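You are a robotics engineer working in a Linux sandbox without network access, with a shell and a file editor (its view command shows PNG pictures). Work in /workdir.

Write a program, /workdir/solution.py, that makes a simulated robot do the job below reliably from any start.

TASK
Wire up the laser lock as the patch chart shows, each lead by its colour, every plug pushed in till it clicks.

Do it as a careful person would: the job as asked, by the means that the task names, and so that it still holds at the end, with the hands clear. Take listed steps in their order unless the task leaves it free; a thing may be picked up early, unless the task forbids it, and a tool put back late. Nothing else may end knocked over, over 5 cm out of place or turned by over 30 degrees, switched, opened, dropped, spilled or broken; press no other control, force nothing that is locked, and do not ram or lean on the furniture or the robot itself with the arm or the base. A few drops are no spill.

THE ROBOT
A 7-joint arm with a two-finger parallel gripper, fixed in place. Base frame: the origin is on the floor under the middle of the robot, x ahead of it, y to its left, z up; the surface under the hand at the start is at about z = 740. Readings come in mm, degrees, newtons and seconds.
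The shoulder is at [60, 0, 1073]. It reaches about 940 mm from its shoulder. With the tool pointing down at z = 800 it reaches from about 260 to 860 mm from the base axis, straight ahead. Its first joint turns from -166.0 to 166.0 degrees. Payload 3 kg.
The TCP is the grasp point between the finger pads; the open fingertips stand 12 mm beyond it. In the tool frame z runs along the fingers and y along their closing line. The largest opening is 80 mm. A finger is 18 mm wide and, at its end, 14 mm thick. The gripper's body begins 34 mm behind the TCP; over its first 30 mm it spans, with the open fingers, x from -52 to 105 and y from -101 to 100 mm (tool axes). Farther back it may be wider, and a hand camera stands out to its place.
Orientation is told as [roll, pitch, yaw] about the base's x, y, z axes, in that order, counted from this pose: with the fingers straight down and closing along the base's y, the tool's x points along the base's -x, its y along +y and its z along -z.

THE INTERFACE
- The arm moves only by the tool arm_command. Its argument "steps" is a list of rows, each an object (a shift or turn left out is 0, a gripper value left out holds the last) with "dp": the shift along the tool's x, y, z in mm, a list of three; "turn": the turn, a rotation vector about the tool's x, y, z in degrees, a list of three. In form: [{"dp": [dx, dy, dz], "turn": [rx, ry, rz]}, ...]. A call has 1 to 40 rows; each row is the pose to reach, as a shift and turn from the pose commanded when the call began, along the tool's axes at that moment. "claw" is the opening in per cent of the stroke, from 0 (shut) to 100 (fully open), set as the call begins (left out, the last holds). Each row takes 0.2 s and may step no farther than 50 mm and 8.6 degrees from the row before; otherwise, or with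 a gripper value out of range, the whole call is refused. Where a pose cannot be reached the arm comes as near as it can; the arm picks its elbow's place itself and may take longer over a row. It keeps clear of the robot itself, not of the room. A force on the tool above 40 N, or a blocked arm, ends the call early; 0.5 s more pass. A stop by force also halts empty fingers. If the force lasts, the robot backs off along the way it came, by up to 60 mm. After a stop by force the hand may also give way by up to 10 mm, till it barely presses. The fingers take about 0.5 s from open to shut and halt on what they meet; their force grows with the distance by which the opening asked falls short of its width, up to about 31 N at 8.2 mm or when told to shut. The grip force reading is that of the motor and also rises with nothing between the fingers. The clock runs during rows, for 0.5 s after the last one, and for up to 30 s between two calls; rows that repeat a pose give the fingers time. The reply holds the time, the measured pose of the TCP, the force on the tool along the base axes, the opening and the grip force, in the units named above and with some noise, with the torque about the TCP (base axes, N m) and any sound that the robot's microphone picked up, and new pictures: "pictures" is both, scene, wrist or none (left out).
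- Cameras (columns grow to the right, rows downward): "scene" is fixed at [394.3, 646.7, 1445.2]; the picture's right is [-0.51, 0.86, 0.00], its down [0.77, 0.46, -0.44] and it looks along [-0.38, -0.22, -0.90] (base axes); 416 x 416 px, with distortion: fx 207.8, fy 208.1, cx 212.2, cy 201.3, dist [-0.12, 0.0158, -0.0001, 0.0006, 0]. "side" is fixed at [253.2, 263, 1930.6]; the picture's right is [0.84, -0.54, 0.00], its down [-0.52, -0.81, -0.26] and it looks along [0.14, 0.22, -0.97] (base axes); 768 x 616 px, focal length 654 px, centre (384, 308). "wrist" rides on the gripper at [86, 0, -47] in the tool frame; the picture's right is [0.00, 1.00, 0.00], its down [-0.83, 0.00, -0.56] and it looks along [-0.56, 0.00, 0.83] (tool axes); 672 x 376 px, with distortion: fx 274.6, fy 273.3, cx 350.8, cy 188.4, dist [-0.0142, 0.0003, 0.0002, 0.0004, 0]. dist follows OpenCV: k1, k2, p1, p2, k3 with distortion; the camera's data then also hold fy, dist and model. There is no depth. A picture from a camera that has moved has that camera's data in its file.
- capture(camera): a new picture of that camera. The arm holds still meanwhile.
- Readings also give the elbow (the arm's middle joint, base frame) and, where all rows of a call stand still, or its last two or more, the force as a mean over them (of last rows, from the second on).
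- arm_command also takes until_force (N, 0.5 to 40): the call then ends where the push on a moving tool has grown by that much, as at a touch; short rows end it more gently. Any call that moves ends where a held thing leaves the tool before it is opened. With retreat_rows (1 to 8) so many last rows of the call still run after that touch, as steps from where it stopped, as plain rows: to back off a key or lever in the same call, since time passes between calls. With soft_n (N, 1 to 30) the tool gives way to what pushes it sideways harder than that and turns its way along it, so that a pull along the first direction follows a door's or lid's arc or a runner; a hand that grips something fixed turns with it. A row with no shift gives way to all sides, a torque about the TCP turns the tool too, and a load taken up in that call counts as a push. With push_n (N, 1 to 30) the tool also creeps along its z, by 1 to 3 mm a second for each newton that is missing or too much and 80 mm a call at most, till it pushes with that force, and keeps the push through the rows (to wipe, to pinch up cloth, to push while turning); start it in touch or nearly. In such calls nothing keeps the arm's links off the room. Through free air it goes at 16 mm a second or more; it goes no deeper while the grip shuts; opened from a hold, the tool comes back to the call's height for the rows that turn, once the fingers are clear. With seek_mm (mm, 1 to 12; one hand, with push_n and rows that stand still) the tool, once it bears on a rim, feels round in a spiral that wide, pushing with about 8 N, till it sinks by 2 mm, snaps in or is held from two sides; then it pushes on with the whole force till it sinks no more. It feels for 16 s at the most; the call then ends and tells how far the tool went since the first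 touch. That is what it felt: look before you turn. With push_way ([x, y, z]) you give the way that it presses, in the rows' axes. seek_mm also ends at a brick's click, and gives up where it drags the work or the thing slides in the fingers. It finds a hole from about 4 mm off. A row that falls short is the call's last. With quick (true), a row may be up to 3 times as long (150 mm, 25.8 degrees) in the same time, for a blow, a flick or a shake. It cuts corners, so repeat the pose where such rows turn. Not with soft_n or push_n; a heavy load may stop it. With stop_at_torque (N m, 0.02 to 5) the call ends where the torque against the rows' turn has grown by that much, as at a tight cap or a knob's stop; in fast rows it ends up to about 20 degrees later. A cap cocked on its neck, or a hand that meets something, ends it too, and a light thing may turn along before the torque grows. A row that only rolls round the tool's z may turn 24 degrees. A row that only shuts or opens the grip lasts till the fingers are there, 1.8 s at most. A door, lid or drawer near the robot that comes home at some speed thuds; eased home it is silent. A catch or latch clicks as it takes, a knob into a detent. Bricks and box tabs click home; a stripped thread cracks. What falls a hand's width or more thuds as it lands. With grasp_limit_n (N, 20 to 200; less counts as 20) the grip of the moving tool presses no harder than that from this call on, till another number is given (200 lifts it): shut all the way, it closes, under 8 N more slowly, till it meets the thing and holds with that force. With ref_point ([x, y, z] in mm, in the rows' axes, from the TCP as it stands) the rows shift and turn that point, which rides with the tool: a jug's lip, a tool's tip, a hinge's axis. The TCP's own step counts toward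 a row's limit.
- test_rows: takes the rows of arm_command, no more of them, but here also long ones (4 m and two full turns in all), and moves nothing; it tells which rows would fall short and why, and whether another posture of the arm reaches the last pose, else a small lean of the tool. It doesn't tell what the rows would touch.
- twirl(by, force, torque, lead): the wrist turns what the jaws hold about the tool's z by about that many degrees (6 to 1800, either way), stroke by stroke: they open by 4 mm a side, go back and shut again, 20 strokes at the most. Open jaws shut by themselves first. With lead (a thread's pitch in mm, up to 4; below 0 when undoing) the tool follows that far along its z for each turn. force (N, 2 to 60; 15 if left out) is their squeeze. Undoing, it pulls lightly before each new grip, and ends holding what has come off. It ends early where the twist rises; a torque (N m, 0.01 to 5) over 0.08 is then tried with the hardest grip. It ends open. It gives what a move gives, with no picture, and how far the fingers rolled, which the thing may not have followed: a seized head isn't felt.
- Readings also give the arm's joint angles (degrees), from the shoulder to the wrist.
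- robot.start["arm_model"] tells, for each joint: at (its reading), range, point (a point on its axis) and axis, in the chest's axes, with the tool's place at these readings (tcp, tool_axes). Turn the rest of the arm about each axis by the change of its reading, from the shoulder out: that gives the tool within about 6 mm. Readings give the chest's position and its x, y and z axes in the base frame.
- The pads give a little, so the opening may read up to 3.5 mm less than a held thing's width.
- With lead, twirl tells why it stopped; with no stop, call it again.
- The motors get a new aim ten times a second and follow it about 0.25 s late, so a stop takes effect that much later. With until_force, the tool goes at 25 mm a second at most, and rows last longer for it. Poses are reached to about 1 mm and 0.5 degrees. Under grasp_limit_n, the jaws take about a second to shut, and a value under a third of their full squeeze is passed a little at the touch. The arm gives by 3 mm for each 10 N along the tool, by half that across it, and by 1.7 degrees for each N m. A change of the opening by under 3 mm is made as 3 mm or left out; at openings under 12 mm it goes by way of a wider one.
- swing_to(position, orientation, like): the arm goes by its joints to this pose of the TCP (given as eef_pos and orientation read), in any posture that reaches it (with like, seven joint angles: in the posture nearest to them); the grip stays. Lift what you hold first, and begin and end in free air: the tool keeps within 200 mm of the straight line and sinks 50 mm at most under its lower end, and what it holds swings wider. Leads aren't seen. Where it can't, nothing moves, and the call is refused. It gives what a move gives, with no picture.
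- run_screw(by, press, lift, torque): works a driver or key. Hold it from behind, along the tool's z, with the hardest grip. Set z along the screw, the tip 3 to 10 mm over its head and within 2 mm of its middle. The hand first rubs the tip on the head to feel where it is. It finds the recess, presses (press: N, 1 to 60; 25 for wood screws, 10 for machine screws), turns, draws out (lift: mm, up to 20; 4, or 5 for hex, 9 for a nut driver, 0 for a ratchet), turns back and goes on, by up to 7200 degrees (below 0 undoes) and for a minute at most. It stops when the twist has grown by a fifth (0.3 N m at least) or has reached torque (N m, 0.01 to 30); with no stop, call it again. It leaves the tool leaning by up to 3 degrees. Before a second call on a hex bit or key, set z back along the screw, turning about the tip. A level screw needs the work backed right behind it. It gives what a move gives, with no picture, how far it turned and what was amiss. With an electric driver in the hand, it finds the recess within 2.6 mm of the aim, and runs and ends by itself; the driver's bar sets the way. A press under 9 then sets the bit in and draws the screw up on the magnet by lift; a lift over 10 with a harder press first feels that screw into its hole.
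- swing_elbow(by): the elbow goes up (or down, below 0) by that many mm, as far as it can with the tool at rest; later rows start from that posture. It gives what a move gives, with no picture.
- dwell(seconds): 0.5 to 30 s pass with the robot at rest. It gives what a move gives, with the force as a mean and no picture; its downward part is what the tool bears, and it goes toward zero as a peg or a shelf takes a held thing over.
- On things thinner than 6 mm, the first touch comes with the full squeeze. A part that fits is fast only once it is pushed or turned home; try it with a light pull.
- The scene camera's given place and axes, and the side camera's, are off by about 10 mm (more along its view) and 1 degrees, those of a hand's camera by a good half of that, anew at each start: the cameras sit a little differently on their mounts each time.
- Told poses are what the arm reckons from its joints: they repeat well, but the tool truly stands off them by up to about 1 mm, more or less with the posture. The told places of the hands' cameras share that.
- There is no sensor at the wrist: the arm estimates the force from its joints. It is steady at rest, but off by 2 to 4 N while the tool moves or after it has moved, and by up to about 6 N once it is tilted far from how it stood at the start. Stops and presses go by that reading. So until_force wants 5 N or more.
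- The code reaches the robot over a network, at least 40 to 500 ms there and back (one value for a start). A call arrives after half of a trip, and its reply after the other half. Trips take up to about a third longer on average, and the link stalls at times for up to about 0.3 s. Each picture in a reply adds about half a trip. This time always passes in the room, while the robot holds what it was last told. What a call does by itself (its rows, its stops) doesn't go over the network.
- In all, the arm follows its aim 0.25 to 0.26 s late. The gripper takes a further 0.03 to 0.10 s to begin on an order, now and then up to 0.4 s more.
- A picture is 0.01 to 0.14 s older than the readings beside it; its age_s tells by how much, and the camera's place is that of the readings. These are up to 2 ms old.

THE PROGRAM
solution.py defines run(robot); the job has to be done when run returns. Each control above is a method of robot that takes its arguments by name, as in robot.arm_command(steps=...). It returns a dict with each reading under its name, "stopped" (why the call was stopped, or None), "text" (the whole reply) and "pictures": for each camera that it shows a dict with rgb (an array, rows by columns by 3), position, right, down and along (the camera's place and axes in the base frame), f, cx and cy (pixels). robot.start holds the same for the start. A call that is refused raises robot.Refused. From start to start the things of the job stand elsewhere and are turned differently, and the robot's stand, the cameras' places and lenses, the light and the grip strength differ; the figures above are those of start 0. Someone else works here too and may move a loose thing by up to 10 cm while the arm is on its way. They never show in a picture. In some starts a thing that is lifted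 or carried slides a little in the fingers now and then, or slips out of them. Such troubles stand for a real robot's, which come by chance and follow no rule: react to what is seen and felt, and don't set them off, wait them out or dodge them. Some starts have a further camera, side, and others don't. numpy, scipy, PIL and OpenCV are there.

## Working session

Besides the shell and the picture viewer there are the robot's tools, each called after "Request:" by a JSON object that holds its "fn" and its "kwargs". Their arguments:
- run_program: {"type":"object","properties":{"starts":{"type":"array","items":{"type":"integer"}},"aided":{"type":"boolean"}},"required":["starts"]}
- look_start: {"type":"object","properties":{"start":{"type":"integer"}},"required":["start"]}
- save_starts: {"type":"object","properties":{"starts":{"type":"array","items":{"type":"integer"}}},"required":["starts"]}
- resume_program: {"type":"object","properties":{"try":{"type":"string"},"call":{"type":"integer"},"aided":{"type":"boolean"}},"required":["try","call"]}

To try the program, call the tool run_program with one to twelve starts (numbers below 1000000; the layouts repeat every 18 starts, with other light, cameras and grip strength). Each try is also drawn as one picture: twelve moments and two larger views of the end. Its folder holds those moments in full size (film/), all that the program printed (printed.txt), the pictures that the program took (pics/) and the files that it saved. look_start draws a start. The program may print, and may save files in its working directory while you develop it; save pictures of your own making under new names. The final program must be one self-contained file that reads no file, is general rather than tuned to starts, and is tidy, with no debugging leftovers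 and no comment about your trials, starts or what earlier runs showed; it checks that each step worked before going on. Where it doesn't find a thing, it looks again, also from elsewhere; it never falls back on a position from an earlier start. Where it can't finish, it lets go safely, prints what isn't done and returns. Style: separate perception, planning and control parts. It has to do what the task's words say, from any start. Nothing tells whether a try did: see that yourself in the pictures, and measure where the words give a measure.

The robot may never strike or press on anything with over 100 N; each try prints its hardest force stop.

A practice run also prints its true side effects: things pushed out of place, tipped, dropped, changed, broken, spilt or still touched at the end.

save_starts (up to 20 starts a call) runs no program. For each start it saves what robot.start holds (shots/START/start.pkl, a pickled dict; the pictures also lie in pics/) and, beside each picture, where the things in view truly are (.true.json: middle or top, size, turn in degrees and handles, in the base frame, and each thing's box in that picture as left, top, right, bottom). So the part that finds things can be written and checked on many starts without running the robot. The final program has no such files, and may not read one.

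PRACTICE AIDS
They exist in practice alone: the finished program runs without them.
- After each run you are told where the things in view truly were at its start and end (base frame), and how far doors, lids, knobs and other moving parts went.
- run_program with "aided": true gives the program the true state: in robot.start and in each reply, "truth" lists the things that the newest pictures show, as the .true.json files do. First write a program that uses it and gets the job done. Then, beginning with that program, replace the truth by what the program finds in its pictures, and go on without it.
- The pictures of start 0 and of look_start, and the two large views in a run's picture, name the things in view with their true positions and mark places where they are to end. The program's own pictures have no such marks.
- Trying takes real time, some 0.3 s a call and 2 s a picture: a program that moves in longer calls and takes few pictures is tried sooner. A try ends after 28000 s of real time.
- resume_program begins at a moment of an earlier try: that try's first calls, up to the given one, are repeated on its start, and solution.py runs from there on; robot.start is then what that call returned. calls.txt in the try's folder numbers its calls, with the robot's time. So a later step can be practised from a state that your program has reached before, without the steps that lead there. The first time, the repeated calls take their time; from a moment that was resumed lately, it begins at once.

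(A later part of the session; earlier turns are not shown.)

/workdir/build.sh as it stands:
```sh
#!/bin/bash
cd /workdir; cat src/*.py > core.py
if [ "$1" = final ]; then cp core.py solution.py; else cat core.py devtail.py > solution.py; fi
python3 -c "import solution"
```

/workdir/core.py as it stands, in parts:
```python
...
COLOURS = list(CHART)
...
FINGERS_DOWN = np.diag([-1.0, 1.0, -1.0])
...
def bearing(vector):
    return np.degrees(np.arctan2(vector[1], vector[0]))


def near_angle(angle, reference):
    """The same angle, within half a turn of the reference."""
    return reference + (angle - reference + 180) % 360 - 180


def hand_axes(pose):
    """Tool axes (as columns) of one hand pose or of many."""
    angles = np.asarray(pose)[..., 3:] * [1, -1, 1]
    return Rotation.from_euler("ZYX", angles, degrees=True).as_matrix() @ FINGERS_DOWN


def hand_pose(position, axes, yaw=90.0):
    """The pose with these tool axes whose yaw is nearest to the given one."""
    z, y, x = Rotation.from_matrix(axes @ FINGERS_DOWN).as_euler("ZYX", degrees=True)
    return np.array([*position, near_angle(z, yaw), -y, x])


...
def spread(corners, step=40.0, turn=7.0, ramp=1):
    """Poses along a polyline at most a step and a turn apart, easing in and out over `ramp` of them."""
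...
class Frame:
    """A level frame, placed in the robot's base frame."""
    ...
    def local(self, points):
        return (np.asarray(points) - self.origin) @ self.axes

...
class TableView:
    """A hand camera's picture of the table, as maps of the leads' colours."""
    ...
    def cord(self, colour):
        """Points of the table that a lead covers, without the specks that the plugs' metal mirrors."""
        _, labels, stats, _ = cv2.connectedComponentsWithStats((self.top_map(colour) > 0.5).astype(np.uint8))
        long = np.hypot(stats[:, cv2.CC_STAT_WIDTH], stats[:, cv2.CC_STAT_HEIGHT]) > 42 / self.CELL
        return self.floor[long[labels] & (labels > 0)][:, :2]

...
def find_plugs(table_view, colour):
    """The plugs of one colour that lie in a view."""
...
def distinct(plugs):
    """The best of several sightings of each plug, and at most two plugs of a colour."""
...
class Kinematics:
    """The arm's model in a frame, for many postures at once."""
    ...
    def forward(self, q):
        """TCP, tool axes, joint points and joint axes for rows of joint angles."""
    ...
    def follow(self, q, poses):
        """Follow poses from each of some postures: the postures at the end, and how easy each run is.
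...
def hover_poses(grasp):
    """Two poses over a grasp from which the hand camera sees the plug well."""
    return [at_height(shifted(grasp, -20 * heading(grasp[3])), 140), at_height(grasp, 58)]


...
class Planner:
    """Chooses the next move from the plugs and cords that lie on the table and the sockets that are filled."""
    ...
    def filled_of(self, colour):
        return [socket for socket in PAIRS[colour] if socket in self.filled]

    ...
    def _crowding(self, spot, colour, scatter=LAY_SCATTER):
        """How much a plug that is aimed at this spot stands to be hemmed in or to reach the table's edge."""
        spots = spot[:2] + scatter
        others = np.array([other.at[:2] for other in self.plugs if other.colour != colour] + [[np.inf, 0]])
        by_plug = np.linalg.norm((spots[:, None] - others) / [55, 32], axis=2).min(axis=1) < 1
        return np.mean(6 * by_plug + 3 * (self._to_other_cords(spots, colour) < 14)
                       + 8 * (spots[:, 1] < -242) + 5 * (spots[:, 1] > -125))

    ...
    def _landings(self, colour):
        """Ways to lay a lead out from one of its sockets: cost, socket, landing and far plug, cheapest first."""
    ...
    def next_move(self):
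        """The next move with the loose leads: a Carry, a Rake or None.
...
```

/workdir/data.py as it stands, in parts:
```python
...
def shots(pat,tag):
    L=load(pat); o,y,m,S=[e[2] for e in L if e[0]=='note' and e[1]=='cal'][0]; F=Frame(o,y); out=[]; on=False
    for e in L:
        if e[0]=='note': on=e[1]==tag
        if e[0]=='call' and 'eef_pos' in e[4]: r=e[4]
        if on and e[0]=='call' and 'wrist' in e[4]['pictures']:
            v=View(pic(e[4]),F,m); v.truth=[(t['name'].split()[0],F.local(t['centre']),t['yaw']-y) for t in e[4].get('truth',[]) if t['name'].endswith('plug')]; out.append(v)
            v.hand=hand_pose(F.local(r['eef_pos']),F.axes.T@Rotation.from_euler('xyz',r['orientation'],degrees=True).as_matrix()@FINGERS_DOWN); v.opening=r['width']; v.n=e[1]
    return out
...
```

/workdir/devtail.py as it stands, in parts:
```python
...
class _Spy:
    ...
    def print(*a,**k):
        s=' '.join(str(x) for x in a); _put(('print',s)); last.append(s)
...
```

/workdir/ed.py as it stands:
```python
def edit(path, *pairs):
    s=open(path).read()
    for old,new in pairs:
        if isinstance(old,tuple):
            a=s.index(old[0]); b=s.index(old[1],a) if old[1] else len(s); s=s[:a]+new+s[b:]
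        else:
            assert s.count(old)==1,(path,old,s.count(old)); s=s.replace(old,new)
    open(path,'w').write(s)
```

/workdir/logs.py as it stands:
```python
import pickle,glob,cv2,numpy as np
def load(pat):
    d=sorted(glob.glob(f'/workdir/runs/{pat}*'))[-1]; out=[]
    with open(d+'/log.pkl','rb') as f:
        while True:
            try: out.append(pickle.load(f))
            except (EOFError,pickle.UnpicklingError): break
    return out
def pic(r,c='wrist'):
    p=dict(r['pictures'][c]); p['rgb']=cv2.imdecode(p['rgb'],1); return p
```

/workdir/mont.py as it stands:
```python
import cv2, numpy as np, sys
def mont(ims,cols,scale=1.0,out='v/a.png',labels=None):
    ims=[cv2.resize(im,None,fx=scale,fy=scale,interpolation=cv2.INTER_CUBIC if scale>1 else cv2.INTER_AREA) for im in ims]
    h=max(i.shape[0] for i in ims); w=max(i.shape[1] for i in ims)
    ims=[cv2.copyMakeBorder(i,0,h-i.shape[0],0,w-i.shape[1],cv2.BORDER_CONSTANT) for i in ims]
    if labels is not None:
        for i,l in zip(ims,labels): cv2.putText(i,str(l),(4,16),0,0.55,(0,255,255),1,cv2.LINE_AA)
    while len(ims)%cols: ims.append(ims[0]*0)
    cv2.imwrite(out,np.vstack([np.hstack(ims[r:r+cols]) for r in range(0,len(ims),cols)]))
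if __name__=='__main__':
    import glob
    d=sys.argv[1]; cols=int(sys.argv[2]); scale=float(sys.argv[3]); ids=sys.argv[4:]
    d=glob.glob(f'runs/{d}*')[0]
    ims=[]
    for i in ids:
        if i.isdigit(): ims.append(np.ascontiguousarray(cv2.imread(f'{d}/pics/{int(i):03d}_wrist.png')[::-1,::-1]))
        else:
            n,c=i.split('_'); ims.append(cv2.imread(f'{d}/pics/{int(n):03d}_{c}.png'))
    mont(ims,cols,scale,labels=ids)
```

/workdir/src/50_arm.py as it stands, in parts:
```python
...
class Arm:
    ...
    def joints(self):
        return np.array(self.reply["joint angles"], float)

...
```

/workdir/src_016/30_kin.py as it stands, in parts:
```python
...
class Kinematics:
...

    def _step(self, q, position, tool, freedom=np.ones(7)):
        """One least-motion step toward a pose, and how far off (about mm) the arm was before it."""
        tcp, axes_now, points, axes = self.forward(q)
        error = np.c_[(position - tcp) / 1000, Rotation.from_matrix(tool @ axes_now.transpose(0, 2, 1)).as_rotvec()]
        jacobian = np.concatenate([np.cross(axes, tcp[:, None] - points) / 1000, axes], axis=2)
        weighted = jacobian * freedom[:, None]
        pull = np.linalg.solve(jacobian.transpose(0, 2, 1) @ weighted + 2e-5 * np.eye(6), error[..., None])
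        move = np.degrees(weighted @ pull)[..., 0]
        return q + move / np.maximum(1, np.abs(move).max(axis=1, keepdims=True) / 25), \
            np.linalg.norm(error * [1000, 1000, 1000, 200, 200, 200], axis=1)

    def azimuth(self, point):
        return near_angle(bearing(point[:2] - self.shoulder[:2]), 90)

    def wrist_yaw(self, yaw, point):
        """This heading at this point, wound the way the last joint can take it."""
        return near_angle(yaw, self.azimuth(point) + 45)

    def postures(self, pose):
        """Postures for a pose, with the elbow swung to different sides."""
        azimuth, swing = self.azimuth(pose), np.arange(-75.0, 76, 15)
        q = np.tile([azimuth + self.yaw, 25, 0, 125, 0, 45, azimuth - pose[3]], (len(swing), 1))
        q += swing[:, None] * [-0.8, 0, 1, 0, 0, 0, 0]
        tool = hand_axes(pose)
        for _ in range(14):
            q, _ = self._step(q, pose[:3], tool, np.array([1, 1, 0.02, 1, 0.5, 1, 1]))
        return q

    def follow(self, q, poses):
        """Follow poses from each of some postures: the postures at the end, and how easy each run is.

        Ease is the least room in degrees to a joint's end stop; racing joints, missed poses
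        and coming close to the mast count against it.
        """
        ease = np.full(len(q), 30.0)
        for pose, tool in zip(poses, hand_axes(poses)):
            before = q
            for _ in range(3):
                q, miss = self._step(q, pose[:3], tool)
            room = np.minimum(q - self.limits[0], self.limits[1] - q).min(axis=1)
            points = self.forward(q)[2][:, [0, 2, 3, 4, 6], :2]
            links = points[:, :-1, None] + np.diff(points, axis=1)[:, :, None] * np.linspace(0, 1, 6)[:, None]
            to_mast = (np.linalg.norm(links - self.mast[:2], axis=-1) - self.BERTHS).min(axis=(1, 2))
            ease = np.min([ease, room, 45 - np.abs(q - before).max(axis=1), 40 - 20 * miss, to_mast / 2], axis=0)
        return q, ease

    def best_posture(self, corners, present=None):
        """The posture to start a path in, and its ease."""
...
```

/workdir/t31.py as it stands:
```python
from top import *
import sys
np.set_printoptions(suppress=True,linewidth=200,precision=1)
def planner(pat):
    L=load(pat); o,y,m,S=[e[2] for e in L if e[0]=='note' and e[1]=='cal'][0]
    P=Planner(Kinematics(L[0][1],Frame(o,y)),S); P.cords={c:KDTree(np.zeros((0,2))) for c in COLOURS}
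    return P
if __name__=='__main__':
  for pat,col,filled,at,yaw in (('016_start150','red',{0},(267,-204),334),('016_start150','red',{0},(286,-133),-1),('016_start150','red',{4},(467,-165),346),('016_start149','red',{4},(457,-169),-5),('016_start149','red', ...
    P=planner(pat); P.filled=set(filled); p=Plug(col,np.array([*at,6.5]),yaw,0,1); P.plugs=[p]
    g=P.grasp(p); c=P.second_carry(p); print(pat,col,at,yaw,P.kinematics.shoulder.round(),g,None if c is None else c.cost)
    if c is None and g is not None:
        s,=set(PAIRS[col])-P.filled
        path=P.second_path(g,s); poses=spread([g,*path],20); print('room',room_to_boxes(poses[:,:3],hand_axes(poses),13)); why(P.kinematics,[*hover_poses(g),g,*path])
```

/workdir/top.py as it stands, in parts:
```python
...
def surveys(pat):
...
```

```bash
cd /workdir; cat > t34.py <<'E'
from data import *
import sys
np.set_printoptions(suppress=True,linewidth=220,precision=0)
def cases(pat):
    L=load(pat); c=[e[2] for e in L if e[0]=='note' and e[1]=='cal']; F=Frame(*c[0][:2]); K=Kinematics(L[0][1],F); out=[]
    for i,e in enumerate(L):
        if e[0]=='note' and e[1]=='case':
            calls=[x for x in L[i+1:i+10] if x[0]=='call']
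            out.append((K,F,e[2],L[i-2][4],L[i-1][4]['text'],[x[4] for x in calls]))
    return out
def pose(F,r,yaw=90): return hand_pose(F.local(r['eef_pos']),F.axes.T@Rotation.from_euler('xyz',r['orientation'],degrees=True).as_matrix()@FINGERS_DOWN,yaw)
if __name__=='__main__':
  for pat,idx in (('017_start149',(0,2)),('017_start150',(0,3,4)),('017_start157',(0,2,3,7))):
    C=cases(pat)
    for k in idx:
        if k>=len(C): k=-1
        K,F,c,h,txt,R=C[k]; print(pat[-3:],c[:5],round(c[5]),'plan',c[6],'hover',np.array(h['joint angles']),txt[:110].replace('\n',' '))
        q=np.array(h['joint angles'],float)[None]; p0=pose(F,h); t0=h['time_s']
        for corner,r in zip(c[7],R):
            q,e=K.follow(q,spread([p0,corner],25)); p0=corner
            print('    ',corner,'real',np.array(r['joint angles']),'model',q[0],e,round(r['time_s']-t0,1),round(np.linalg.norm(pose(F,r)[:3]-corner[:3]),1)); t0=r['time_s']; q=np.array(r['joint angles'],float)[None]
E
python3 t34.py
```

```text
149 ['red', 4, -83, -158, 191] -43 plan [   3.   -8.   62.  156.   52.   36. -126.] hover [   6.   -7.   59.  156.   51.   36. -125.] every row is in reach
     [ -73. -156.   31.  191.   21.    0.] real [  17.   26.   46.  155.   31.    5. -116.] model [  17.   26.   46.  155.   28.    5. -114.] [17.] 2.3 0.4
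     [ -73. -156.   56.  191.   21.    0.] real [  14.   20.   50.  156.   32.   10. -115.] model [  14.   20.   50.  156.   32.   10. -116.] [18.] 1.3 0.3
     [  -0. -135.  150.  191.   12.    0.] real [   6.   -9.   52.  156.   36.   34. -118.] model [   5.  -10.   54.  156.   37.   34. -119.] [17.] 1.8 0.7
     [ 108. -130.  230.  140.    8.    0.] real [ -3. -30.  46. 157.  40.  47. -84.] model [ -3. -30.  47. 157.  40.  47. -84.] [9.] 2.5 0.8
     [   0. -120.  177.   90.   10.    0.] real [ -6. -29.  75. 158.  51.  31. -21.] model [ -8. -32.  76. 157.  55.  33. -24.] [-13.] 2.5 1.1
     [   0. -105.  115.   90.   15.    0.] real [-43. -16. 115. 156.  63.   8. -33.] model [-47. -14. 118. 157.  56.   6. -27.] [4.] 1.4 1.0
     [ -0. -63.  89.  90.  21.   0.] real [-62. -27. 134. 143.  95.   7. -61.] model [-73. -23. 145. 143.  95.   2. -63.] [19.] 1.5 0.9
     [ -0. -44.  65.  90.  21.   0.] real [-65. -33. 136. 138. 100.  11. -64.] model [-66. -33. 136. 138. 101.  11. -65.] [17.] 1.3 1.0
     [ -0. -41.  51.  90.  21.   0.] real [-66. -37. 136. 137. 105.  13. -67.] model [-66. -37. 137. 137. 105.  12. -67.] [15.] 1.1 0.9
149 ['red', 0, 243, -236, 330] -12 plan [-34. -36.  78. 167.  29.  35.  89.] hover [-33. -36.  78. 167.  28.  35.  89.] every row is in reach
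     [ 234. -231.   31.  -30.   21.    0.] real [-86. -29. 129. 164.  29.   8.  91.] model [-86. -29. 129. 165.  27.   8.  92.] [-3.] 2.3 1.5
     [ 234. -231.   56.  -30.   21.    0.] real [-73. -27. 115. 166.  27.  14.  91.] model [-73. -27. 116. 166.  27.  13.  92.] [8.] 1.2 0.6
     [ 168. -185.  150.  -30.   12.    0.] real [-25. -31.  72. 164.  31.  37.  91.] model [-25. -30.  71. 163.  30.  37.  91.] [2.] 1.9 1.0
     [  70. -130.  230.   30.    8.    0.] real [  4. -32.  51. 158.  25.  42.  47.] model [  2. -33.  53. 158.  27.  43.  46.] [-7.] 2.7 0.2
     [ 186. -120.  177.   90.   10.    0.] real [  9. -12.  25. 161.  19.  21. -28.] model [  9. -12.  25. 161.  20.  21. -29.] [11.] 2.6 0.9
     [ 186. -105.  115.   90.   15.    0.] real [ 11.   4.  25. 160.  26.   1. -35.] model [ 10.   4.  26. 160.  26.   1. -35.] [13.] 1.5 0.7
     [186. -63.  89.  90.  21.   0.] real [  4.  17.  33. 154.  30. -11. -41.] model [  4.  17.  34. 154.  32. -11. -43.] [17.] 1.3 0.6
     [186. -44.  65.  90.  21.   0.] real [ 10.  23.  28. 150.  30. -14. -42.] model [ 10.  23.  28. 150.  31. -13. -42.] [20.] 1.3 0.5
     [186. -41.  51.  90.  21.   0.] real [ 11.  27.  27. 148.  30. -16. -42.] model [ 10.  27.  27. 148.  30. -15. -42.] [18.] 1.1 0.4
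150 ['red', 0, 267, -204, 334] -14 plan [153.   6. -61. 146. -20.  42. 133.] hover [ -6. -20. 100. 147.   3.  40. 117.] would fall short: row 1, 2, 3 (row 1: the arm would meet the robot's body; short by 87.0 mm and 0.0 degrees; a
     [ 258. -199.   31.  -26.   21.    0.] real [-16. -23. 112. 148.   7.  34. 114.] model [-36. -33. 133. 146.  17.  24. 109.] [-27.] 1.1 78.2
     [ 258. -199.   56.  -26.   21.    0.] real [-26. -22. 120. 148.   2.  31. 118.] model [-31. -29. 126. 147.  13.  27. 111.] [-25.] 1.2 34.2
     [ 185. -160.  150.  -26.   12.    0.] real [ -5. -20. 103. 143.  14.  40. 112.] model [-18. -10. 115. 143.  -2.  39. 124.] [-13.] 1.4 0.9
     [  77. -130.  230.   32.    8.    0.] real [ 28. -10.  79. 138.   3.  42.  73.] model [ 31.  -8.  76. 138.   0.  42.  75.] [-2.] 2.5 0.2
     [ 186. -120.  177.   90.   10.    0.] real [ 27.   4.  65. 146.  -8.  23.   9.] model [ 27.   3.  65. 147.  -8.  22.   9.] [10.] 2.3 0.6
     [ 186. -105.  115.   90.   15.    0.] real [ 49.  18.  36. 143. -49.  11.  40.] model [ 47.  18.  38. 143. -50.  12.  40.] [27.] 1.2 1.1
     [186. -63.  89.  90.  21.   0.] real [ 63.  26.  20. 133. -70.   5.  58.] model [ 64.  25.  20. 133. -69.   5.  59.] [30.] 1.0 1.0
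     [186. -44.  65.  90.  21.   0.] real [ 67.  31.  17. 128. -73.   6.  62.] model [ 67.  31.  17. 128. -73.   5.  62.] [30.] 0.9 0.7
     [186. -41.  51.  90.  21.   0.] real [ 69.  34.  14. 125. -77.   4.  66.] model [ 69.  33.  15. 126. -76.   4.  65.] [30.] 0.8 1.0
150 ['yellow', 2, 363, -180, 352] 0 plan [109.   5. -31. 147. -36.  33. 117.] hover [101.   5. -24. 147. -36.  33. 117.] would fall short: row 7 (row 7: the arm would meet the robot's body; short by 13.0 mm and 2.0 degrees; another
     [ 353. -179.   31.   -8.   21.    0.] real [111.  28. -35. 144. -27.  13. 114.] model [100.  25. -26. 143. -41.  16. 124.] [-5.] 1.7 1.1
     [ 353. -179.   56.   -8.   21.    0.] real [118.  24. -41. 146. -21.  16. 108.] model [112.  23. -37. 145. -28.  16. 113.] [6.] 0.9 0.6
     [ 280. -143.  150.   -8.   12.    0.] real [124.   7. -40. 143. -14.  33. 104.] model [121.   7. -37. 143. -15.  33. 104.] [12.] 1.6 1.1
     [ 171. -130.  230.   41.    8.    0.] real [128.  -7. -32. 143. -16.  39.  67.] model [131.  -7. -35. 142. -16.  39.  67.] [19.] 2.2 1.1
     [  40. -120.  220.   90.   10.    0.] real [134.  -0. -25. 140.  -6.  31.  25.] model [138.  -0. -28. 140.  -7.  31.  25.] [20.] 1.9 1.1
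     [  40. -105.  115.   90.   15.    0.] real [129.  17. -19. 141.   0.   9.  21.] model [131.  17. -21. 141.   2.   9.  20.] [1.] 1.6 0.7
     [ 40. -63.  89.  90.  21.   0.] real [122.  25. -16. 135. -13.   1.  32.] model [127.  26. -18. 136.   2.   0.  21.] [-8.] 1.5 0.8
     [ 40. -44.  65.  90.  21.   0.] real [118.  31. -13. 130. -19.  -1.  37.] model [120.  31. -14. 131. -12.  -1.  31.] [-2.] 0.9 0.3
     [ 40. -41.  51.  90.  21.   0.] real [118.  33. -12. 129. -19.  -1.  37.] model [118.  33. -13. 129. -19.  -2.  37.] [2.] 0.8 0.3
150 ['yellow', 1, 282, -233, 337] -19 plan [119.  -2. -31. 152. -31.  42. 137.] hover [  7. -16.  85. 154.  -6.  37. 119.] would fall short: row 1, 2 (row 1: the arm would meet the robot's body; short by 48.0 mm and 0.0 degrees; anot
     [ 272. -229.   31.  -23.   21.    0.] real [-25. -23. 118. 154.   3.  25. 114.] model [-40. -28. 134. 153.   5.  18. 113.] [-13.] 1.4 44.1
     [ 272. -229.   56.  -23.   21.    0.] real [-35. -23. 127. 154.  -2.  22. 118.] model [-31. -25. 125. 154.   6.  21. 112.] [-16.] 1.1 1.2
     [ 207. -183.  150.  -23.   12.    0.] real [  3. -15.  92. 149.   8.  37. 112.] model [-18.  -1. 111. 148. -16.  38. 129.] [-10.] 1.5 0.9
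     [ 110. -130.  230.   34.    8.    0.] real [ 33. -10.  71. 140.   3.  41.  68.] model [ 34. -10.  70. 140.   3.  41.  68.] [11.] 2.4 0.2
     [  93. -120.  220.   90.   10.    0.] real [ 44.  -5.  60. 143.   3.  30.  12.] model [ 44.  -5.  61. 143.   4.  30.  12.] [13.] 2.4 0.8
     [  93. -105.  115.   90.   15.    0.] real [ 60.  19.  37. 140. -54.  16.  55.] model [ 59.  20.  38. 140. -55.  16.  55.] [30.] 1.5 0.9
     [ 93. -63.  89.  90.  21.   0.] real [ 71.  27.  24. 130. -73.  11.  72.] model [ 71.  27.  24. 130. -73.  11.  71.] [30.] 1.0 0.9
     [ 93. -44.  65.  90.  21.   0.] real [ 73.  32.  22. 125. -77.  11.  74.] model [ 73.  32.  22. 125. -76.  12.  73.] [30.] 1.0 0.1
     [ 93. -41.  51.  90.  21.   0.] real [ 74.  35.  21. 123. -78.  12.  75.] model [ 74.  35.  20. 123. -79.  11.  76.] [30.] 0.7 0.5
157 ['yellow', 2, 358, -162, 4] -10 plan [ 69. -10. -46. 161. -60.  30. 118.] hover [ 71. -10. -48. 160. -60.  30. 118.] every row is in reach
     [ 348. -163.   31.    4.   21.    0.] real [-100.  -30.  130.  160.  -18.   -6.   94.] model [ 70.  27. -49. 154. -65.  -1. 132.] [-13.] 4.7 0.3
     [ 348. -163.   56.    4.   21.    0.] real [-93. -25. 123. 161. -18.  -2.  92.] model [-93. -25. 123. 161. -19.  -1.  92.] [13.] 1.2 0.3
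     [ 276. -135.  150.    4.   12.    0.] real [-19. -13.  58. 161.  -2.  24.  80.] model [-18. -12.  56. 161.  -4.  24.  82.] [10.] 1.9 1.1
     [ 169. -130.  230.   47.    8.    0.] real [ 16. -27.  38. 160.  16.  38.  36.] model [ 16. -27.  38. 160.  16.  38.  36.] [12.] 2.1 0.7
     [  40. -120.  220.   90.   10.    0.] real [ 31. -19.  39. 156.  15.  30.  11.] model [ 31. -19.  39. 156.  16.  30.  11.] [14.] 2.2 0.5
     [  40. -105.  115.   90.   15.    0.] real [ 15.   9.  42. 153. -58.  10.  68.] model [ 11.  10.  46. 153. -60.  11.  69.] [-16.] 1.9 1.3
     [ 40. -63.  89.  90.  21.   0.] real [ 24.  20.  31. 142. -91.  12.  95.] model [ 25.  19.  29. 142. -90.  12.  94.] [25.] 1.2 0.7
     [ 40. -44.  65.  90.  21.   0.] real [ 25.  26.  29. 137. -94.  14.  96.] model [ 25.  26.  29. 137. -95.  14.  97.] [22.] 1.3 0.7
     [ 40. -41.  51.  90.  21.   0.] real [ 26.  29.  28. 135. -99.  14. 100.] model [ 26.  29.  28. 135. -99.  15. 100.] [19.] 1.0 0.4
157 ['yellow', 2, 358, -179, 330] -17 plan [ 74.  -5. -46. 155. -39.  40. 136.] hover [131.  28. -94. 158.  15.  33.  97.] would fall short: row 5, 6, 7, 8, 9 (row 5: the arm would meet the robot's body; short by 65.0 mm and 30.0 deg
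     [ 349. -174.   31.  -30.   21.    0.] real [ 88.  32. -50. 155.  20.  14.  96.] model [ 88.  31. -50. 155.  19.  14.  96.] [16.] 2.1 0.8
     [ 349. -174.   56.  -30.   21.    0.] real [ 96.  29. -59. 157.  17.  17.  97.] model [ 96.  29. -59. 157.  17.  17.  97.] [17.] 0.9 0.4
     [ 277. -139.  150.  -30.   12.    0.] real [ 142.   23. -100.  156.   21.   36.   96.] model [ 144.   20. -103.  156.   15.   35.  101.] [17.] 1.8 0.9
     [ 170. -130.  230.   30.    8.    0.] real [ 163.   32. -113.  158.   30.   40.   67.] model [ 184.   31. -129.  158.   25.   43.   47.] [-20.] 1.8 66.2
     [  40. -120.  220.   90.   10.    0.] real [ 164.   31. -113.  158.   30.   40.   66.] model [ 199.   23. -128.  156.   26.   32.    4.] [-35.] 0.9 182.8
     [  40. -105.  115.   90.   15.    0.] real [ 164.   31. -113.  158.   30.   40.   65.] model [121.   9. -50. 158.   9.   3.  17.] [-1113.] 1.0 195.7
     [ 40. -63.  89.  90.  21.   0.] real [ 95.  18. -26. 153.  10.  -9.  16.] model [ 79.  14. -16. 155. -16.  -8.  38.] [-2078.] 3.4 1.0
     [ 40. -44.  65.  90.  21.   0.] real [ 86.  24. -18. 148.   8. -10.  17.] model [ 86.  24. -19. 148.   8. -10.  17.] [23.] 1.1 1.2
     [ 40. -41.  51.  90.  21.   0.] real [ 84.  26. -17. 147.   8. -12.  18.] model [ 84.  26. -16. 147.   8. -12.  17.] [21.] 1.0 0.7
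157 ['yellow', 1, 305, -189, 340] -24 plan [ 66. -10. -31. 161. -43.  40. 136.] hover [-11. -14.  51. 163. -18.  32. 119.] every row is in reach
     [ 295. -185.   31.  -20.   21.    0.] real [-87. -26. 130. 161.   2.   9. 108.] model [-24.  24.  49. 154. -79.  39. 163.] [-44.] 2.0 0.7
     [ 295. -185.   56.  -20.   21.    0.] real [-73. -24. 118. 163.   9.  13. 101.] model [-76. -23. 118. 163.  -0.  13. 108.] [11.] 1.2 0.7
     [ 224. -148.  150.  -20.   12.    0.] real [-23. -24.  74. 159.  22.  34.  95.] model [-20. -20.  69. 160.  15.  34. 100.] [11.] 1.8 0.5
     [ 117. -130.  230.   35.    8.    0.] real [ 10. -30.  51. 157.  23.  42.  51.] model [ 10. -30.  51. 157.  23.  43.  51.] [5.] 2.3 0.4
     [  93. -120.  220.   90.   10.    0.] real [ 26. -22.  38. 159.  20.  31.   0.] model [ 25. -22.  38. 159.  21.  31.   0.] [15.] 2.4 0.5
     [  93. -105.  115.   90.   15.    0.] real [  2.   8.  47. 156. -59.   7.  60.] model [  2.   8.  47. 156. -59.   7.  61.] [-197.] 2.2 0.9
     [ 93. -63.  89.  90.  21.   0.] real [ 13.  19.  34. 144. -95.  10.  91.] model [ 15.  19.  31. 143. -96.   9.  92.] [23.] 1.1 0.8
     [ 93. -44.  65.  90.  21.   0.] real [  14.   26.   32.  138. -101.   12.   96.] model [  14.   26.   32.  138. -101.   12.   95.] [24.] 1.2 0.3
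     [ 93. -41.  51.  90.  21.   0.] real [  14.   29.   32.  137. -105.   14.   98.] model [  15.   29.   32.  137. -104.   14.   98.] [21.] 1.0 0.9
157 ['red', 0, 243, -236, 330] -37 plan [ 89. -20. -46. 165. -44.  50. 156.] hover [ -4. -26.  60. 168.   9.  39. 119.] every row is in reach
     [ 234. -231.   31.  -30.   21.    0.] real [-66. -25. 126. 167.  22.  14. 113.] model [-77. -19. 127. 167.  -8.  13. 133.] [-18.] 2.1 0.6
     [ 234. -231.   56.  -30.   21.    0.] real [-50. -24. 110. 168.  24.  20. 110.] model [-51. -23. 110. 168.  18.  19. 114.] [5.] 1.0 0.7
     [ 168. -185.  150.  -30.   12.    0.] real [ -8. -30.  70. 162.  30.  42. 107.] model [ -7. -29.  69. 163.  28.  41. 108.] [-3.] 1.7 1.3
     [  70. -130.  230.   30.    8.    0.] real [ 13. -28.  55. 154.  22.  44.  63.] model [ 12. -28.  56. 154.  22.  44.  63.] [-6.] 2.6 1.4
     [ 186. -120.  177.   90.   10.    0.] real [ 21. -14.  28. 163.  17.  21. -11.] model [ 21. -14.  29. 163.  18.  20. -12.] [11.] 2.6 0.6
     [ 186. -105.  115.   90.   15.    0.] real [ 17.   3.  22. 162. -26.  -0.  20.] model [ 26.   3.  15. 163. -19.  -1.  15.] [-29.] 1.7 0.7
     [186. -63.  89.  90.  21.   0.] real [ 67.  18. -32. 152. -55. -15.  48.] model [ 84.  25. -51. 147. -74. -22.  71.] [-403.] 1.4 0.5
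     [186. -44.  65.  90.  21.   0.] real [ 66.  24. -30. 148. -52. -17.  49.] model [ 66.  25. -30. 148. -53. -17.  50.] [16.] 1.2 0.5
     [186. -41.  51.  90.  21.   0.] real [ 67.  28. -31. 147. -50. -20.  48.] model [ 67.  28. -31. 147. -50. -20.  49.] [13.] 1.0 0.1
```

```bash
cd /workdir && cat > t35.py <<'E'
from data import *
import glob,pickle,os
np.set_printoptions(suppress=True,linewidth=220,precision=0)
if not os.path.exists('v/q.pkl'):
    Q=[]
    for d in sorted(glob.glob('runs/01[3467]*')):
        L=load(d[5:])
        for e in L:
            if e[0]=='call' and 'eef_pos' in e[4]:
                t=e[4]['text']; Q.append((d[5:],e[1],e[2],e[4]['joint angles'],'body' if "robot's body" in t else 'stretch' if 'stretched' in t else 'short' if 'short by' in t else ''))
    pickle.dump((Q,L[0][1]),open('v/q.pkl','wb'))
Q,st=pickle.load(open('v/q.pkl','rb')); K=Kinematics(st,Frame()); q=np.array([x[3] for x in Q],float)
P=K.forward(q)[2]; print(K.forward(K.zero[None])[2][0], K.zero)
pts=P[:,[0,2,3,4,6],:2]; links=pts[:,:-1,None]+np.diff(pts,axis=1)[:,:,None]*np.linspace(0,1,6)[:,None]
D=np.linalg.norm(links-K.mast[:2],axis=-1); print(D.min(axis=0)); print(K.BERTHS)
m=(D-K.BERTHS).min(axis=(1,2))
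for i in np.argsort(m)[:14]: print(Q[i][:3],q[i],round(m[i]),D[i].min(axis=1),np.unravel_index((D[i]-K.BERTHS).argmin(),(4,6)),Q[i][4])
print()
for i,x in enumerate(Q):
    if x[4]: print(x[:3],q[i],round(m[i]),D[i].min(axis=1),x[4])
print(np.sort(q[:,3])[:30], np.sort(q[:,3])[-10:], q.min(axis=0), q.max(axis=0))
from t31 import planner
Pl=planner('016_start156'); K=Pl.kinematics
print(K.follow(np.array([[29,62,18,57,6,46,-57.]]),spread([[785,-47,140,88,26,0],[784,-27,18,88,26,0]],50)))
print(K.follow(np.array([[30,61,15,56,7,58,-75.]]),spread([[757,-60,140,108,20,0],[757,-41,17,108,20,0],[753,-91,17,117,15,0]],50)))
E
python3 t35.py
```

```text
[[  60.    0. 1073.]
 [  60.    0. 1073.]
 [ -32.   -5. 1375.]
 [  42.  -37. 1397.]
 [ 403. -167. 1314.]
 [ 403. -167. 1314.]
 [ 486. -194. 1207.]] [  3. -17. -26. 130.  -8.  66. -18.]
[[275. 221. 171. 131. 111.  77.]
 [ 77.  86.  91.  99. 109. 106.]
 [106. 113. 118. 107. 111. 134.]
 [134. 149. 165. 182. 198. 213.]]
[[110. 110. 110. 110. 110. 110.]
 [115. 115. 115. 115. 115. 115.]
 [132. 123. 114. 106.  97.  88.]
 [ 88.  88.  88.  88.  88.  88.]]
('017_start157', 52, 'swing_to') [132.  42. -87. 151.  36.  49. 100.] -38 [ 77.  77. 145. 463.] (np.int64(1), np.int64(0)) 
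('017_start157', 56, 'arm_command') [143.  37. -94. 152.  40.  48. 102.] -31 [ 84.  84. 120. 437.] (np.int64(1), np.int64(0)) 
('017_start150', 6, 'arm_command') [-16. -23. 112. 148.   7.  34. 114.] -26 [163. 106. 106. 267.] (np.int64(2), np.int64(0)) body
('017_start149', 25, 'swing_to') [-33. -36.  78. 167.  28.  35.  89.] -23 [ 92.  92. 122. 410.] (np.int64(1), np.int64(0)) 
('017_start150', 57, 'arm_command') [-25. -23. 118. 154.   3.  25. 114.] -21 [158. 111. 111. 260.] (np.int64(2), np.int64(0)) body
('017_start150', 7, 'arm_command') [-26. -22. 120. 148.   2.  31. 118.] -18 [159. 114. 114. 272.] (np.int64(2), np.int64(0)) body
('017_start149', 7, 'arm_command') [ -6. -29.  75. 158.  51.  31. -21.] -13 [162. 119. 119. 348.] (np.int64(2), np.int64(0)) 
('017_start157', 95, 'arm_command') [ -8. -30.  70. 162.  30.  42. 107.] -12 [156. 120. 120. 359.] (np.int64(2), np.int64(0)) 
('017_start150', 58, 'arm_command') [-35. -23. 127. 154.  -2.  22. 118.] -11 [152. 121. 121. 269.] (np.int64(2), np.int64(0)) 
('017_start150', 8, 'arm_command') [ -5. -20. 103. 143.  14.  40. 112.] -10 [192. 126. 113. 260.] (np.int64(2), np.int64(1)) 
('017_start157', 30, 'arm_command') [ 163.   32. -113.  158.   30.   40.   67.] -10 [132. 120. 122. 409.] (np.int64(2), np.int64(0)) body
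('017_start157', 32, 'arm_command') [ 164.   31. -113.  158.   30.   40.   65.] -10 [134. 121. 122. 407.] (np.int64(2), np.int64(0)) body
('017_start157', 57, 'arm_command') [ 164.   30. -109.  156.   28.   43.   91.] -10 [138. 121. 122. 401.] (np.int64(2), np.int64(0)) body
('017_start157', 59, 'arm_command') [ 164.   30. -109.  156.   28.   43.   90.] -9 [138. 121. 123. 400.] (np.int64(2), np.int64(0)) body

('013_start129', 141, 'arm_command') [  32.   52.    5.   27.    1.  104. -118.] 165 [275. 432. 470. 796.] stretch
('013_start129', 237, 'arm_command') [  32.   54.    6.   23.    1.  106. -117.] 165 [275. 438. 474. 797.] stretch
('013_start129', 619, 'arm_command') [118.  31. -10. 146. -16. -17.  18.] 1 [146. 133. 133. 200.] body
('014_start144', 229, 'arm_command') [ 96. -28.  12. 135.   0.  70.  68.] 42 [275. 323. 139. 169.] body
('014_start144', 271, 'arm_command') [125. -24.  -8. 131. -10.  72.  89.] 41 [275. 330. 138. 165.] body
('014_start144', 290, 'arm_command') [129.  32. -47. 148. -58.  -6. 118.] 3 [119. 118. 135. 326.] body
('014_start144', 307, 'arm_command') [130.  32. -47. 148. -59.  -6. 119.] 2 [118. 117. 135. 327.] body
('016_start151', 229, 'arm_command') [ 56.  68. -14.  26.  -6. 109. -43.] 165 [275. 390. 426. 764.] stretch
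('016_start159', 44, 'arm_command') [137. -14. -17. 122. -10.  73. 100.] 22 [275. 278. 128. 192.] body
('017_start150', 6, 'arm_command') [-16. -23. 112. 148.   7.  34. 114.] -26 [163. 106. 106. 267.] body
('017_start150', 7, 'arm_command') [-26. -22. 120. 148.   2.  31. 118.] -18 [159. 114. 114. 272.] body
('017_start150', 57, 'arm_command') [-25. -23. 118. 154.   3.  25. 114.] -21 [158. 111. 111. 260.] body
('017_start157', 30, 'arm_command') [ 163.   32. -113.  158.   30.   40.   67.] -10 [132. 120. 122. 409.] body
('017_start157', 31, 'arm_command') [ 164.   31. -113.  158.   30.   40.   66.] -9 [134. 121. 123. 408.] body
('017_start157', 32, 'arm_command') [ 164.   31. -113.  158.   30.   40.   65.] -10 [134. 121. 122. 407.] body
('017_start157', 57, 'arm_command') [ 164.   30. -109.  156.   28.   43.   91.] -10 [138. 121. 122. 401.] body
('017_start157', 58, 'arm_command') [ 164.   30. -109.  156.   28.   43.   90.] -9 [138. 122. 123. 400.] body
('017_start157', 59, 'arm_command') [ 164.   30. -109.  156.   28.   43.   90.] -9 [138. 121. 123. 400.] body
[22. 22. 23. 23. 23. 23. 23. 23. 23. 23. 24. 24. 25. 25. 25. 25. 25. 25. 26. 27. 27. 27. 27. 28. 31. 32. 32. 32. 32. 32.] [166. 166. 167. 167. 167. 167. 167. 168. 168. 168.] [-120.  -87. -145.   22. -126.  -30. -201.] [164.  84. 160. 168. 116. 109. 119.]
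(array([[ 32.9,  82.3,  18. ,  37.9,   4.4,  44.8, -57.9]]), array([-11.3]))
(array([[ 30.8,  70.2,  13.1,  55.6,   3.3,  52.7, -83.9]]), array([21.7]))
```

```bash
cd /workdir && python3 - <<'E'
from ed import edit
edit('src/30_kin.py',
(('    def _step(','    def azimuth'),'''    def _step(self, q, position, tool, freedom=np.ones(7)):
        """One least-motion step toward a pose, and how far off (about mm) the arm was before it."""
        tcp, axes_now, points, axes = self.forward(q)
        error = np.c_[(position - tcp) / 1000, Rotation.from_matrix(tool @ axes_now.transpose(0, 2, 1)).as_rotvec()]
        jacobian = np.concatenate([np.cross(axes, tcp[:, None] - points) / 1000, axes], axis=2)
        freedom, move = np.tile(freedom, (len(q), 1)), np.zeros(q.shape)
        for _ in range(2):                      # the other joints make up for one that reaches its stop
            weighted, rest = jacobian * freedom[..., None], error - (np.radians(move)[..., None] * jacobian).sum(axis=1)
            pull = np.linalg.solve(jacobian.transpose(0, 2, 1) @ weighted + 2e-5 * np.eye(6), rest[..., None])
            move += np.degrees(weighted @ pull)[..., 0]
            move /= np.maximum(1, np.abs(move).max(axis=1, keepdims=True) / 25)
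            reached = np.clip(q + move, self.limits[0] + 3, self.limits[1] - 3)
            stopped = reached != q + move
            if not stopped.any():
                break
            freedom, move = freedom * ~stopped, (reached - q) * stopped
        return reached, np.linalg.norm(error * [1000, 1000, 1000, 200, 200, 200], axis=1)

'''),
(('    def postures(','    def follow'),'''    def postures(self, pose):
        """Postures for a pose, with the elbow swung to different sides."""
        q = np.array([[0, lift, swing, 135, 0, 40, 0] for lift, swings in ((25, range(-90, 91, 15)), (-25, range(60, 136, 25)))
                      for swing in swings], float)
        tcp, axes, _, _ = self.forward(q)
        bearings = np.array([bearing(vector) for vector in (tcp - self.shoulder) @ Frame(yaw=-self.yaw).axes])
        headings = np.array([bearing(-vector) for vector in axes[:, :, 0] @ Frame(yaw=-self.yaw).axes])
        q[:, 0] = self.azimuth(pose) + self.yaw - bearings
        q[:, 6] = self.azimuth(pose) - pose[3] + near_angle(headings - bearings, 0)
        tool = hand_axes(pose)
        for _ in range(14):
            q, _ = self._step(q, pose[:3], tool, np.array([1, 1, 0.02, 1, 0.5, 1, 1]))
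        return q

'''),
('ease = np.min([ease, room, 45 - np.abs(q - before).max(axis=1), 40 - 20 * miss, to_mast / 2], axis=0)',
 'ease = np.min([ease, room + 5, 50 - np.abs(q - before).max(axis=1), 40 - 20 * miss, to_mast / 2 + 5], axis=0)'))
E
./build.sh; cat > t36.py <<'E'
from t34 import *
import time
for pat in ('017_start149','017_start150','017_start157'):
    for K,F,c,h,txt,R in cases(pat):
        g,*path=c[7]; t=time.time(); q,e=K.best_posture([*hover_poses(g),g,*path]); t=time.time()-t
        q1=np.array(h['joint angles'],float)[None]; _,e1=K.follow(q1,spread([pose(F,h,g[3]),g,*path],50,10))
        print(pat[-3:],c[:5],'old',round(c[5]),'new',round(e),q,round(t,3),'| as run',e1,'ok' if 'every' in txt else 'SHORT')
print(K.postures(hover_poses(g)[0]))
E
python3 t36.py
```

```text
149 ['red', 4, -83, -158, 191] old -43 new -19 [   8.   -7.   56.  156.   50.   35. -125.] 0.029 | as run [-31.] ok
149 ['red', 0, 278, -157, 353] old -4 new -66 [-48. -19.  79. 160.  -7.  21.  90.] 0.028 | as run [-1347.] ok
149 ['red', 0, 243, -236, 330] old -12 new -11 [-34. -37.  79. 167.  31.  36.  87.] 0.031 | as run [6.] ok
149 ['red', 0, 258, -209, 342] old -2 new 5 [-37. -30.  77. 166.  19.  27.  83.] 0.026 | as run [8.] ok
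149 ['red', 4, -64, -185, 180] old -15 new -29 [-58.  26. 106. 168. -14.  18. -72.] 0.024 | as run [-587.] ok
149 ['yellow', 2, -180, -170, 195] old 11 new 16 [ 107.    1.  -29.  152.   46.   29. -113.] 0.025 | as run [-100.] ok
149 ['yellow', 2, 363, -180, 352] old 6 new 1 [ 57.  -2. -47. 155. -52.  26. 110.] 0.025 | as run [-167.] ok
150 ['red', 0, 267, -204, 334] old -14 new -20 [ -5. -21. 100. 147.   4.  40. 116.] 0.028 | as run [-20.] SHORT
150 ['red', 0, 286, -133, -1] old 5 new 9 [120.  10. -31. 141. -29.  34. 115.] 0.027 | as run [6.] ok
150 ['red', 4, 467, -165, 346] old 4 new 9 [ 62.  11.   4. 137. -40.  35. 113.] 0.027 | as run [8.] ok
150 ['yellow', 2, 363, -180, 352] old 0 new 1 [114.   5. -36. 147. -35.  33. 116.] 0.028 | as run [-26.] SHORT
150 ['yellow', 1, 282, -233, 337] old -19 new -24 [  6. -19.  87. 154.  -0.  36. 115.] 0.028 | as run [-24.] SHORT
150 ['red', 4, -90, -160, 191] old 23 new 27 [ 57.  25.  58. 137.  -2.  25. -78.] 0.027 | as run [29.] ok
150 ['yellow', 2, -180, -170, 195] old 14 new 19 [ 80.  26.  45. 128.   4.  26. -77.] 0.026 | as run [19.] ok
157 ['yellow', 2, 358, -162, 4] old -10 new -317 [-39. -22.  76. 166.   4.  15.  74.] 0.029 | as run [-765.] ok
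157 ['yellow', 1, 303, -189, -8] old -25 new -210 [  3. -14.  34. 166. -29.  28. 116.] 0.028 | as run [-204.] ok
157 ['yellow', 2, 358, -179, 330] old -17 new -209 [-47. -20.  81. 158.  -0.  32. 108.] 0.029 | as run [-417.] SHORT
157 ['yellow', 1, 305, -189, 340] old -24 new -223 [-16. -16.  57. 163. -14.  31. 116.] 0.029 | as run [-223.] ok
157 ['yellow', 1, 308, -168, 317] old -26 new -329 [-48. -25.  89. 152.  13.  42. 116.] 0.03 | as run [-337.] SHORT
157 ['yellow', 2, -180, -170, 195] old 16 new 21 [ 117.   10.  -29.  142.   52.   29. -107.] 0.039 | as run [18.] ok
157 ['red', 4, -83, -158, 191] old 15 new 20 [ 122.    2.  -44.  151.   49.   28. -112.] 0.026 | as run [20.] ok
157 ['red', 0, 243, -236, 330] old -37 new -53 [161.  63. -92. 164.  56.  61.  85.] 0.029 | as run [-451.] ok
[[161.  61. -93. 164.  55.  59.  86.]
 [161.  61. -93. 164.  55.  59.  86.]
 [161.  61. -93. 164.  55.  59.  86.]
 [161.  62. -93. 164.  56.  60.  85.]
 [161.  61. -93. 164.  55.  59.  86.]
 [161.  61. -93. 164.  55.  59.  86.]
 [161.  63. -92. 164.  56.  61.  85.]
 [161.  61. -93. 164.  55.  59.  86.]
 [ -6. -28.  63. 168.  13.  39. 116.]
 [ -6. -28.  63. 168.  13.  39. 116.]
 [ -6. -28.  63. 168.  13.  39. 116.]
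 [-15. -42.  79. 166.  36.  46.  99.]
 [-15. -42.  79. 166.  36.  46.  99.]
 [ -6. -28.  63. 168.  13.  39. 116.]
 [-12. -35.  73. 167.  25.  42. 107.]
 [-16. -45.  80. 166.  39.  47.  97.]
 [-17. -48.  82. 165.  43.  50.  94.]]
```

```bash
cd /workdir && python3 - <<'E'
from ed import edit
edit('src/30_kin.py',
('''            for _ in range(3):
                q, miss = self._step(q, pose[:3], tool)
''','''            for _ in range(9):
                q, miss = self._step(q, pose[:3], tool)
                if not ((miss > 0.5) & (ease > 0)).any():
                    break
            racing = np.abs(q - before).max(axis=1) * (1 if pose[2] < 75 else 0.5)
'''),
('room + 5, 50 - np.abs(q - before).max(axis=1), 40','room + 5, 45 - racing, 40'))
E
./build.sh; python3 t36.py | head -22; cat >> t36.py <<'E'
for pat,k in (('017_start149',1),('017_start157',0),('017_start157',1),('017_start149',0)):
    K,F,c,h,txt,R=cases(pat)[k]; g,*path=c[7]; print(c[:5]); why(K,[*hover_poses(g),g,*path])
E
python3 t36.py | tail -n +40
```

```text
149 ['red', 4, -83, -158, 191] old -43 new 17 [  48.   -4.   16.  157.   45.   32. -122.] 0.029 | as run [-1184.] ok
149 ['red', 0, 278, -157, 353] old -4 new 17 [-48. -19.  80. 160.  -5.  21.  88.] 0.032 | as run [-1670.] ok
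149 ['red', 0, 243, -236, 330] old -12 new 8 [-15. -19.  49. 168. -11.  32. 116.] 0.034 | as run [6.] ok
149 ['red', 0, 258, -209, 342] old -2 new 11 [-35. -28.  75. 166.  14.  26.  87.] 0.032 | as run [13.] ok
149 ['red', 4, -64, -185, 180] old -15 new 14 [  49.  -11.   16.  165.   53.   29. -118.] 0.03 | as run [-1567.] ok
149 ['yellow', 2, -180, -170, 195] old 11 new 16 [  92.    1.  -14.  152.   46.   29. -113.] 0.029 | as run [16.] ok
149 ['yellow', 2, 363, -180, 352] old 6 new 19 [-67. -11.  80. 158. -28.  18.  93.] 0.031 | as run [16.] ok
150 ['red', 0, 267, -204, 334] old -14 new -1117 [ -4. -23.  99. 147.   7.  40. 113.] 0.021 | as run [-1118.] SHORT
150 ['red', 0, 286, -133, -1] old 5 new 9 [120.  10. -31. 141. -29.  34. 115.] 0.025 | as run [6.] ok
150 ['red', 4, 467, -165, 346] old 4 new 9 [ 62.  11.   4. 137. -40.  35. 113.] 0.029 | as run [8.] ok
150 ['yellow', 2, 363, -180, 352] old 0 new 1 [114.   5. -36. 147. -35.  33. 116.] 0.032 | as run [-885.] SHORT
150 ['yellow', 1, 282, -233, 337] old -19 new -1212 [161.  18. -70. 150.  -3.  33. 116.] 0.021 | as run [-1344.] SHORT
150 ['red', 4, -90, -160, 191] old 23 new 27 [ 57.  25.  58. 137.  -2.  25. -78.] 0.024 | as run [29.] ok
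150 ['yellow', 2, -180, -170, 195] old 14 new 19 [ 80.  26.  45. 128.   4.  26. -77.] 0.026 | as run [19.] ok
157 ['yellow', 2, 358, -162, 4] old -10 new 13 [-39. -22.  76. 166.   4.  15.  74.] 0.033 | as run [8.] ok
157 ['yellow', 1, 303, -189, -8] old -25 new 8 [  3. -14.  34. 166. -29.  28. 116.] 0.032 | as run [8.] ok
157 ['yellow', 2, 358, -179, 330] old -17 new 11 [-48. -23.  83. 158.   6.  32. 104.] 0.034 | as run [-1100.] SHORT
157 ['yellow', 1, 305, -189, 340] old -24 new 14 [-29. -26.  75. 163.  10.  31.  99.] 0.031 | as run [8.] ok
157 ['yellow', 1, 308, -168, 317] old -26 new 8 [-48. -25.  89. 152.  13.  42. 116.] 0.035 | as run [-2450.] SHORT
157 ['yellow', 2, -180, -170, 195] old 16 new 21 [ 102.    8.  -14.  142.   49.   28. -105.] 0.028 | as run [21.] ok
157 ['red', 4, -83, -158, 191] old 15 new 20 [  77.    2.    1.  151.   47.   27. -110.] 0.026 | as run [20.] ok
157 ['red', 0, 243, -236, 330] old -37 new 8 [ -6. -28.  63. 168.  13.  39. 116.] 0.037 | as run [8.] ok
['red', 0, 278, -157, 353]
ease 16.7 limits [[-164.0, -99.0, -164.0, 6.0, -164.0, -33.0, -209.0], [164.0, 99.0, 164.0, 174.0, 164.0, 179.0, 119.0]]
['yellow', 2, 358, -162, 4]
ease 13.5 limits [[-164.0, -99.0, -164.0, 6.0, -164.0, -33.0, -209.0], [164.0, 99.0, 164.0, 174.0, 164.0, 179.0, 119.0]]
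['yellow', 1, 303, -189, -8]
ease 8.0 limits [[-164.0, -99.0, -164.0, 6.0, -164.0, -33.0, -209.0], [164.0, 99.0, 164.0, 174.0, 164.0, 179.0, 119.0]]
['red', 4, -83, -158, 191]
ease 16.9 limits [[-164.0, -99.0, -164.0, 6.0, -164.0, -33.0, -209.0], [164.0, 99.0, 164.0, 174.0, 164.0, 179.0, 119.0]]
```

```bash
cd /workdir && cat > t37.py <<'E'
# planner state at the survey nearest to call n
from top import *
import time
np.set_printoptions(suppress=True,linewidth=200,precision=0)
def state(pat,n):
    SS,S,F,L=surveys(pat); views,plan=min([s for s in SS if s[0] and s[1]],key=lambda s:abs(s[0][0].n-n))
    P=Planner(Kinematics(L[0][1],F),S); P.filled=set(plan[2]); V=[TableView(v,v.hand,v.opening,S[sorted(P.filled)]) for v in views]
    loose=[c for c in COLOURS if len(P.filled_of(c))<2]
    P.plugs=distinct([p for v in V for c in loose for p in find_plugs(v,c)]); P.cords={c:KDTree(np.vstack([v.cord(c) for v in V])) for c in COLOURS}
    return P,V
def show(m):
    if m is None: return 'None'
    return f"{type(m).__name__} {m.plug.colour} {m.plug.at[:2]} c{m.cost:.1f} "+(f"{m.socket} {m.far_plug.at[:2] if m.far_plug else ''} {m.posture}" if isinstance(m,Carry) else f"{m.start} o{m.opening} {m.stroke[-1][:2]}")
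if __name__=='__main__':
  for pat,n,col in (('016_start150',300,'red'),('016_start149',378,'red'),('016_start157',355,'yellow'),('016_start151',445,'yellow')):
    P,V=state(pat,n); print(pat,[(p.colour,p.at[:2].round().tolist()) for p in P.plugs])
    for c,s,l,far in P._landings(col)[:9]: print('  ',round(c,1),s,far.at[:2],round(P._crowding(far.at,col),1))
    t=time.time(); print(show(P.next_move()),time.time()-t)
E
python3 t37.py
```

```text
016_start150 [('yellow', [465.0, -150.0]), ('red', [437.0, -239.0]), ('red', [793.0, -245.0]), ('yellow', [811.0, -132.0]), ('green', [-115.0, -11.0]), ('green', [195.0, -187.0])]
   0.1 4 [ -87. -160.] 0.0
   0.1 4 [ -78. -175.] 0.0
   0.9 4 [ -95. -145.] 0.6
   1.3 4 [ -68. -190.] 1.0
   7.1 4 [ 450. -175.] 2.8
   7.8 4 [ 459. -160.] 4.4
   10.1 4 [ 467. -145.] 5.8
   10.4 0 [ 273. -160.] 0.3
   10.8 0 [ 264. -175.] 0.8
Carry red [ 437. -239.] c7.1 4 [ 450. -175.] [  49.    9.    1.  138.   22.   49. -145.] 3.932664632797241
016_start149 [('yellow', [457.0, -188.0]), ('green', [-116.0, -12.0]), ('orange', [-47.0, -157.0]), ('red', [799.0, -221.0]), ('green', [237.0, -63.0]), ('red', [444.0, -217.0]), ('yellow', [810.0, -148.0]), ('orange', [277.0, -18.0])]
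   0.9 0 [ 264. -175.] 0.4
   1.1 0 [ 273. -160.] 0.8
   2.2 4 [ -87. -160.] 2.1
   2.5 0 [ 254. -190.] 1.1
   2.6 4 [ -95. -145.] 2.3
   2.7 4 [ -78. -175.] 2.6
   3.3 4 [ -68. -190.] 3.0
   3.6 0 [ 281. -145.] 2.0
   5.7 4 [ 459. -160.] 4.4
Carry red [ 799. -221.] c0.9 0 [ 264. -175.] [  5.  44. -29.  97.  19.  26.  17.] 1.2116427421569824
016_start157 [('yellow', [640.0, -203.0]), ('yellow', [322.0, -46.0]), ('black', [60.0, -215.0]), ('black', [-44.0, 17.0])]
   1.3 2 [-161. -190.] 1.0
   1.7 1 [ 304. -175.] 0.7
   2.0 1 [ 313. -160.] 1.0
   2.1 2 [ 357. -175.] 0.4
   2.5 2 [ 366. -160.] 0.8
   2.9 1 [ 294. -190.] 1.3
   3.6 1 [ 321. -145.] 1.9
   3.9 2 [ 347. -190.] 1.2
   4.6 2 [ 374. -145.] 1.9
Carry yellow [ 640. -203.] c1.3 2 [-161. -190.] [ 25.  15. -31. 137. -29.  22.  88.] 1.7886450290679932
016_start151 [('yellow', [724.0, -172.0]), ('purple', [452.0, -39.0]), ('yellow', [368.0, -200.0]), ('purple', [799.0, 5.0])]
   1.3 2 [-161. -190.] 1.0
   10.8 1 [ 304. -175.] 0.7
   11.1 1 [ 313. -160.] 1.0
   11.4 1 [ 294. -190.] 1.2
   11.7 2 [ 357. -175.] 0.4
   12.0 1 [ 321. -145.] 1.8
   12.1 2 [ 366. -160.] 0.8
   12.6 2 [ 347. -190.] 1.2
   13.2 2 [ 374. -145.] 1.8
Carry yellow [ 724. -172.] c10.8 1 [ 304. -175.] [ 29.  28.  13. 114. -44.  28.  75.] 2.5120747089385986
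```

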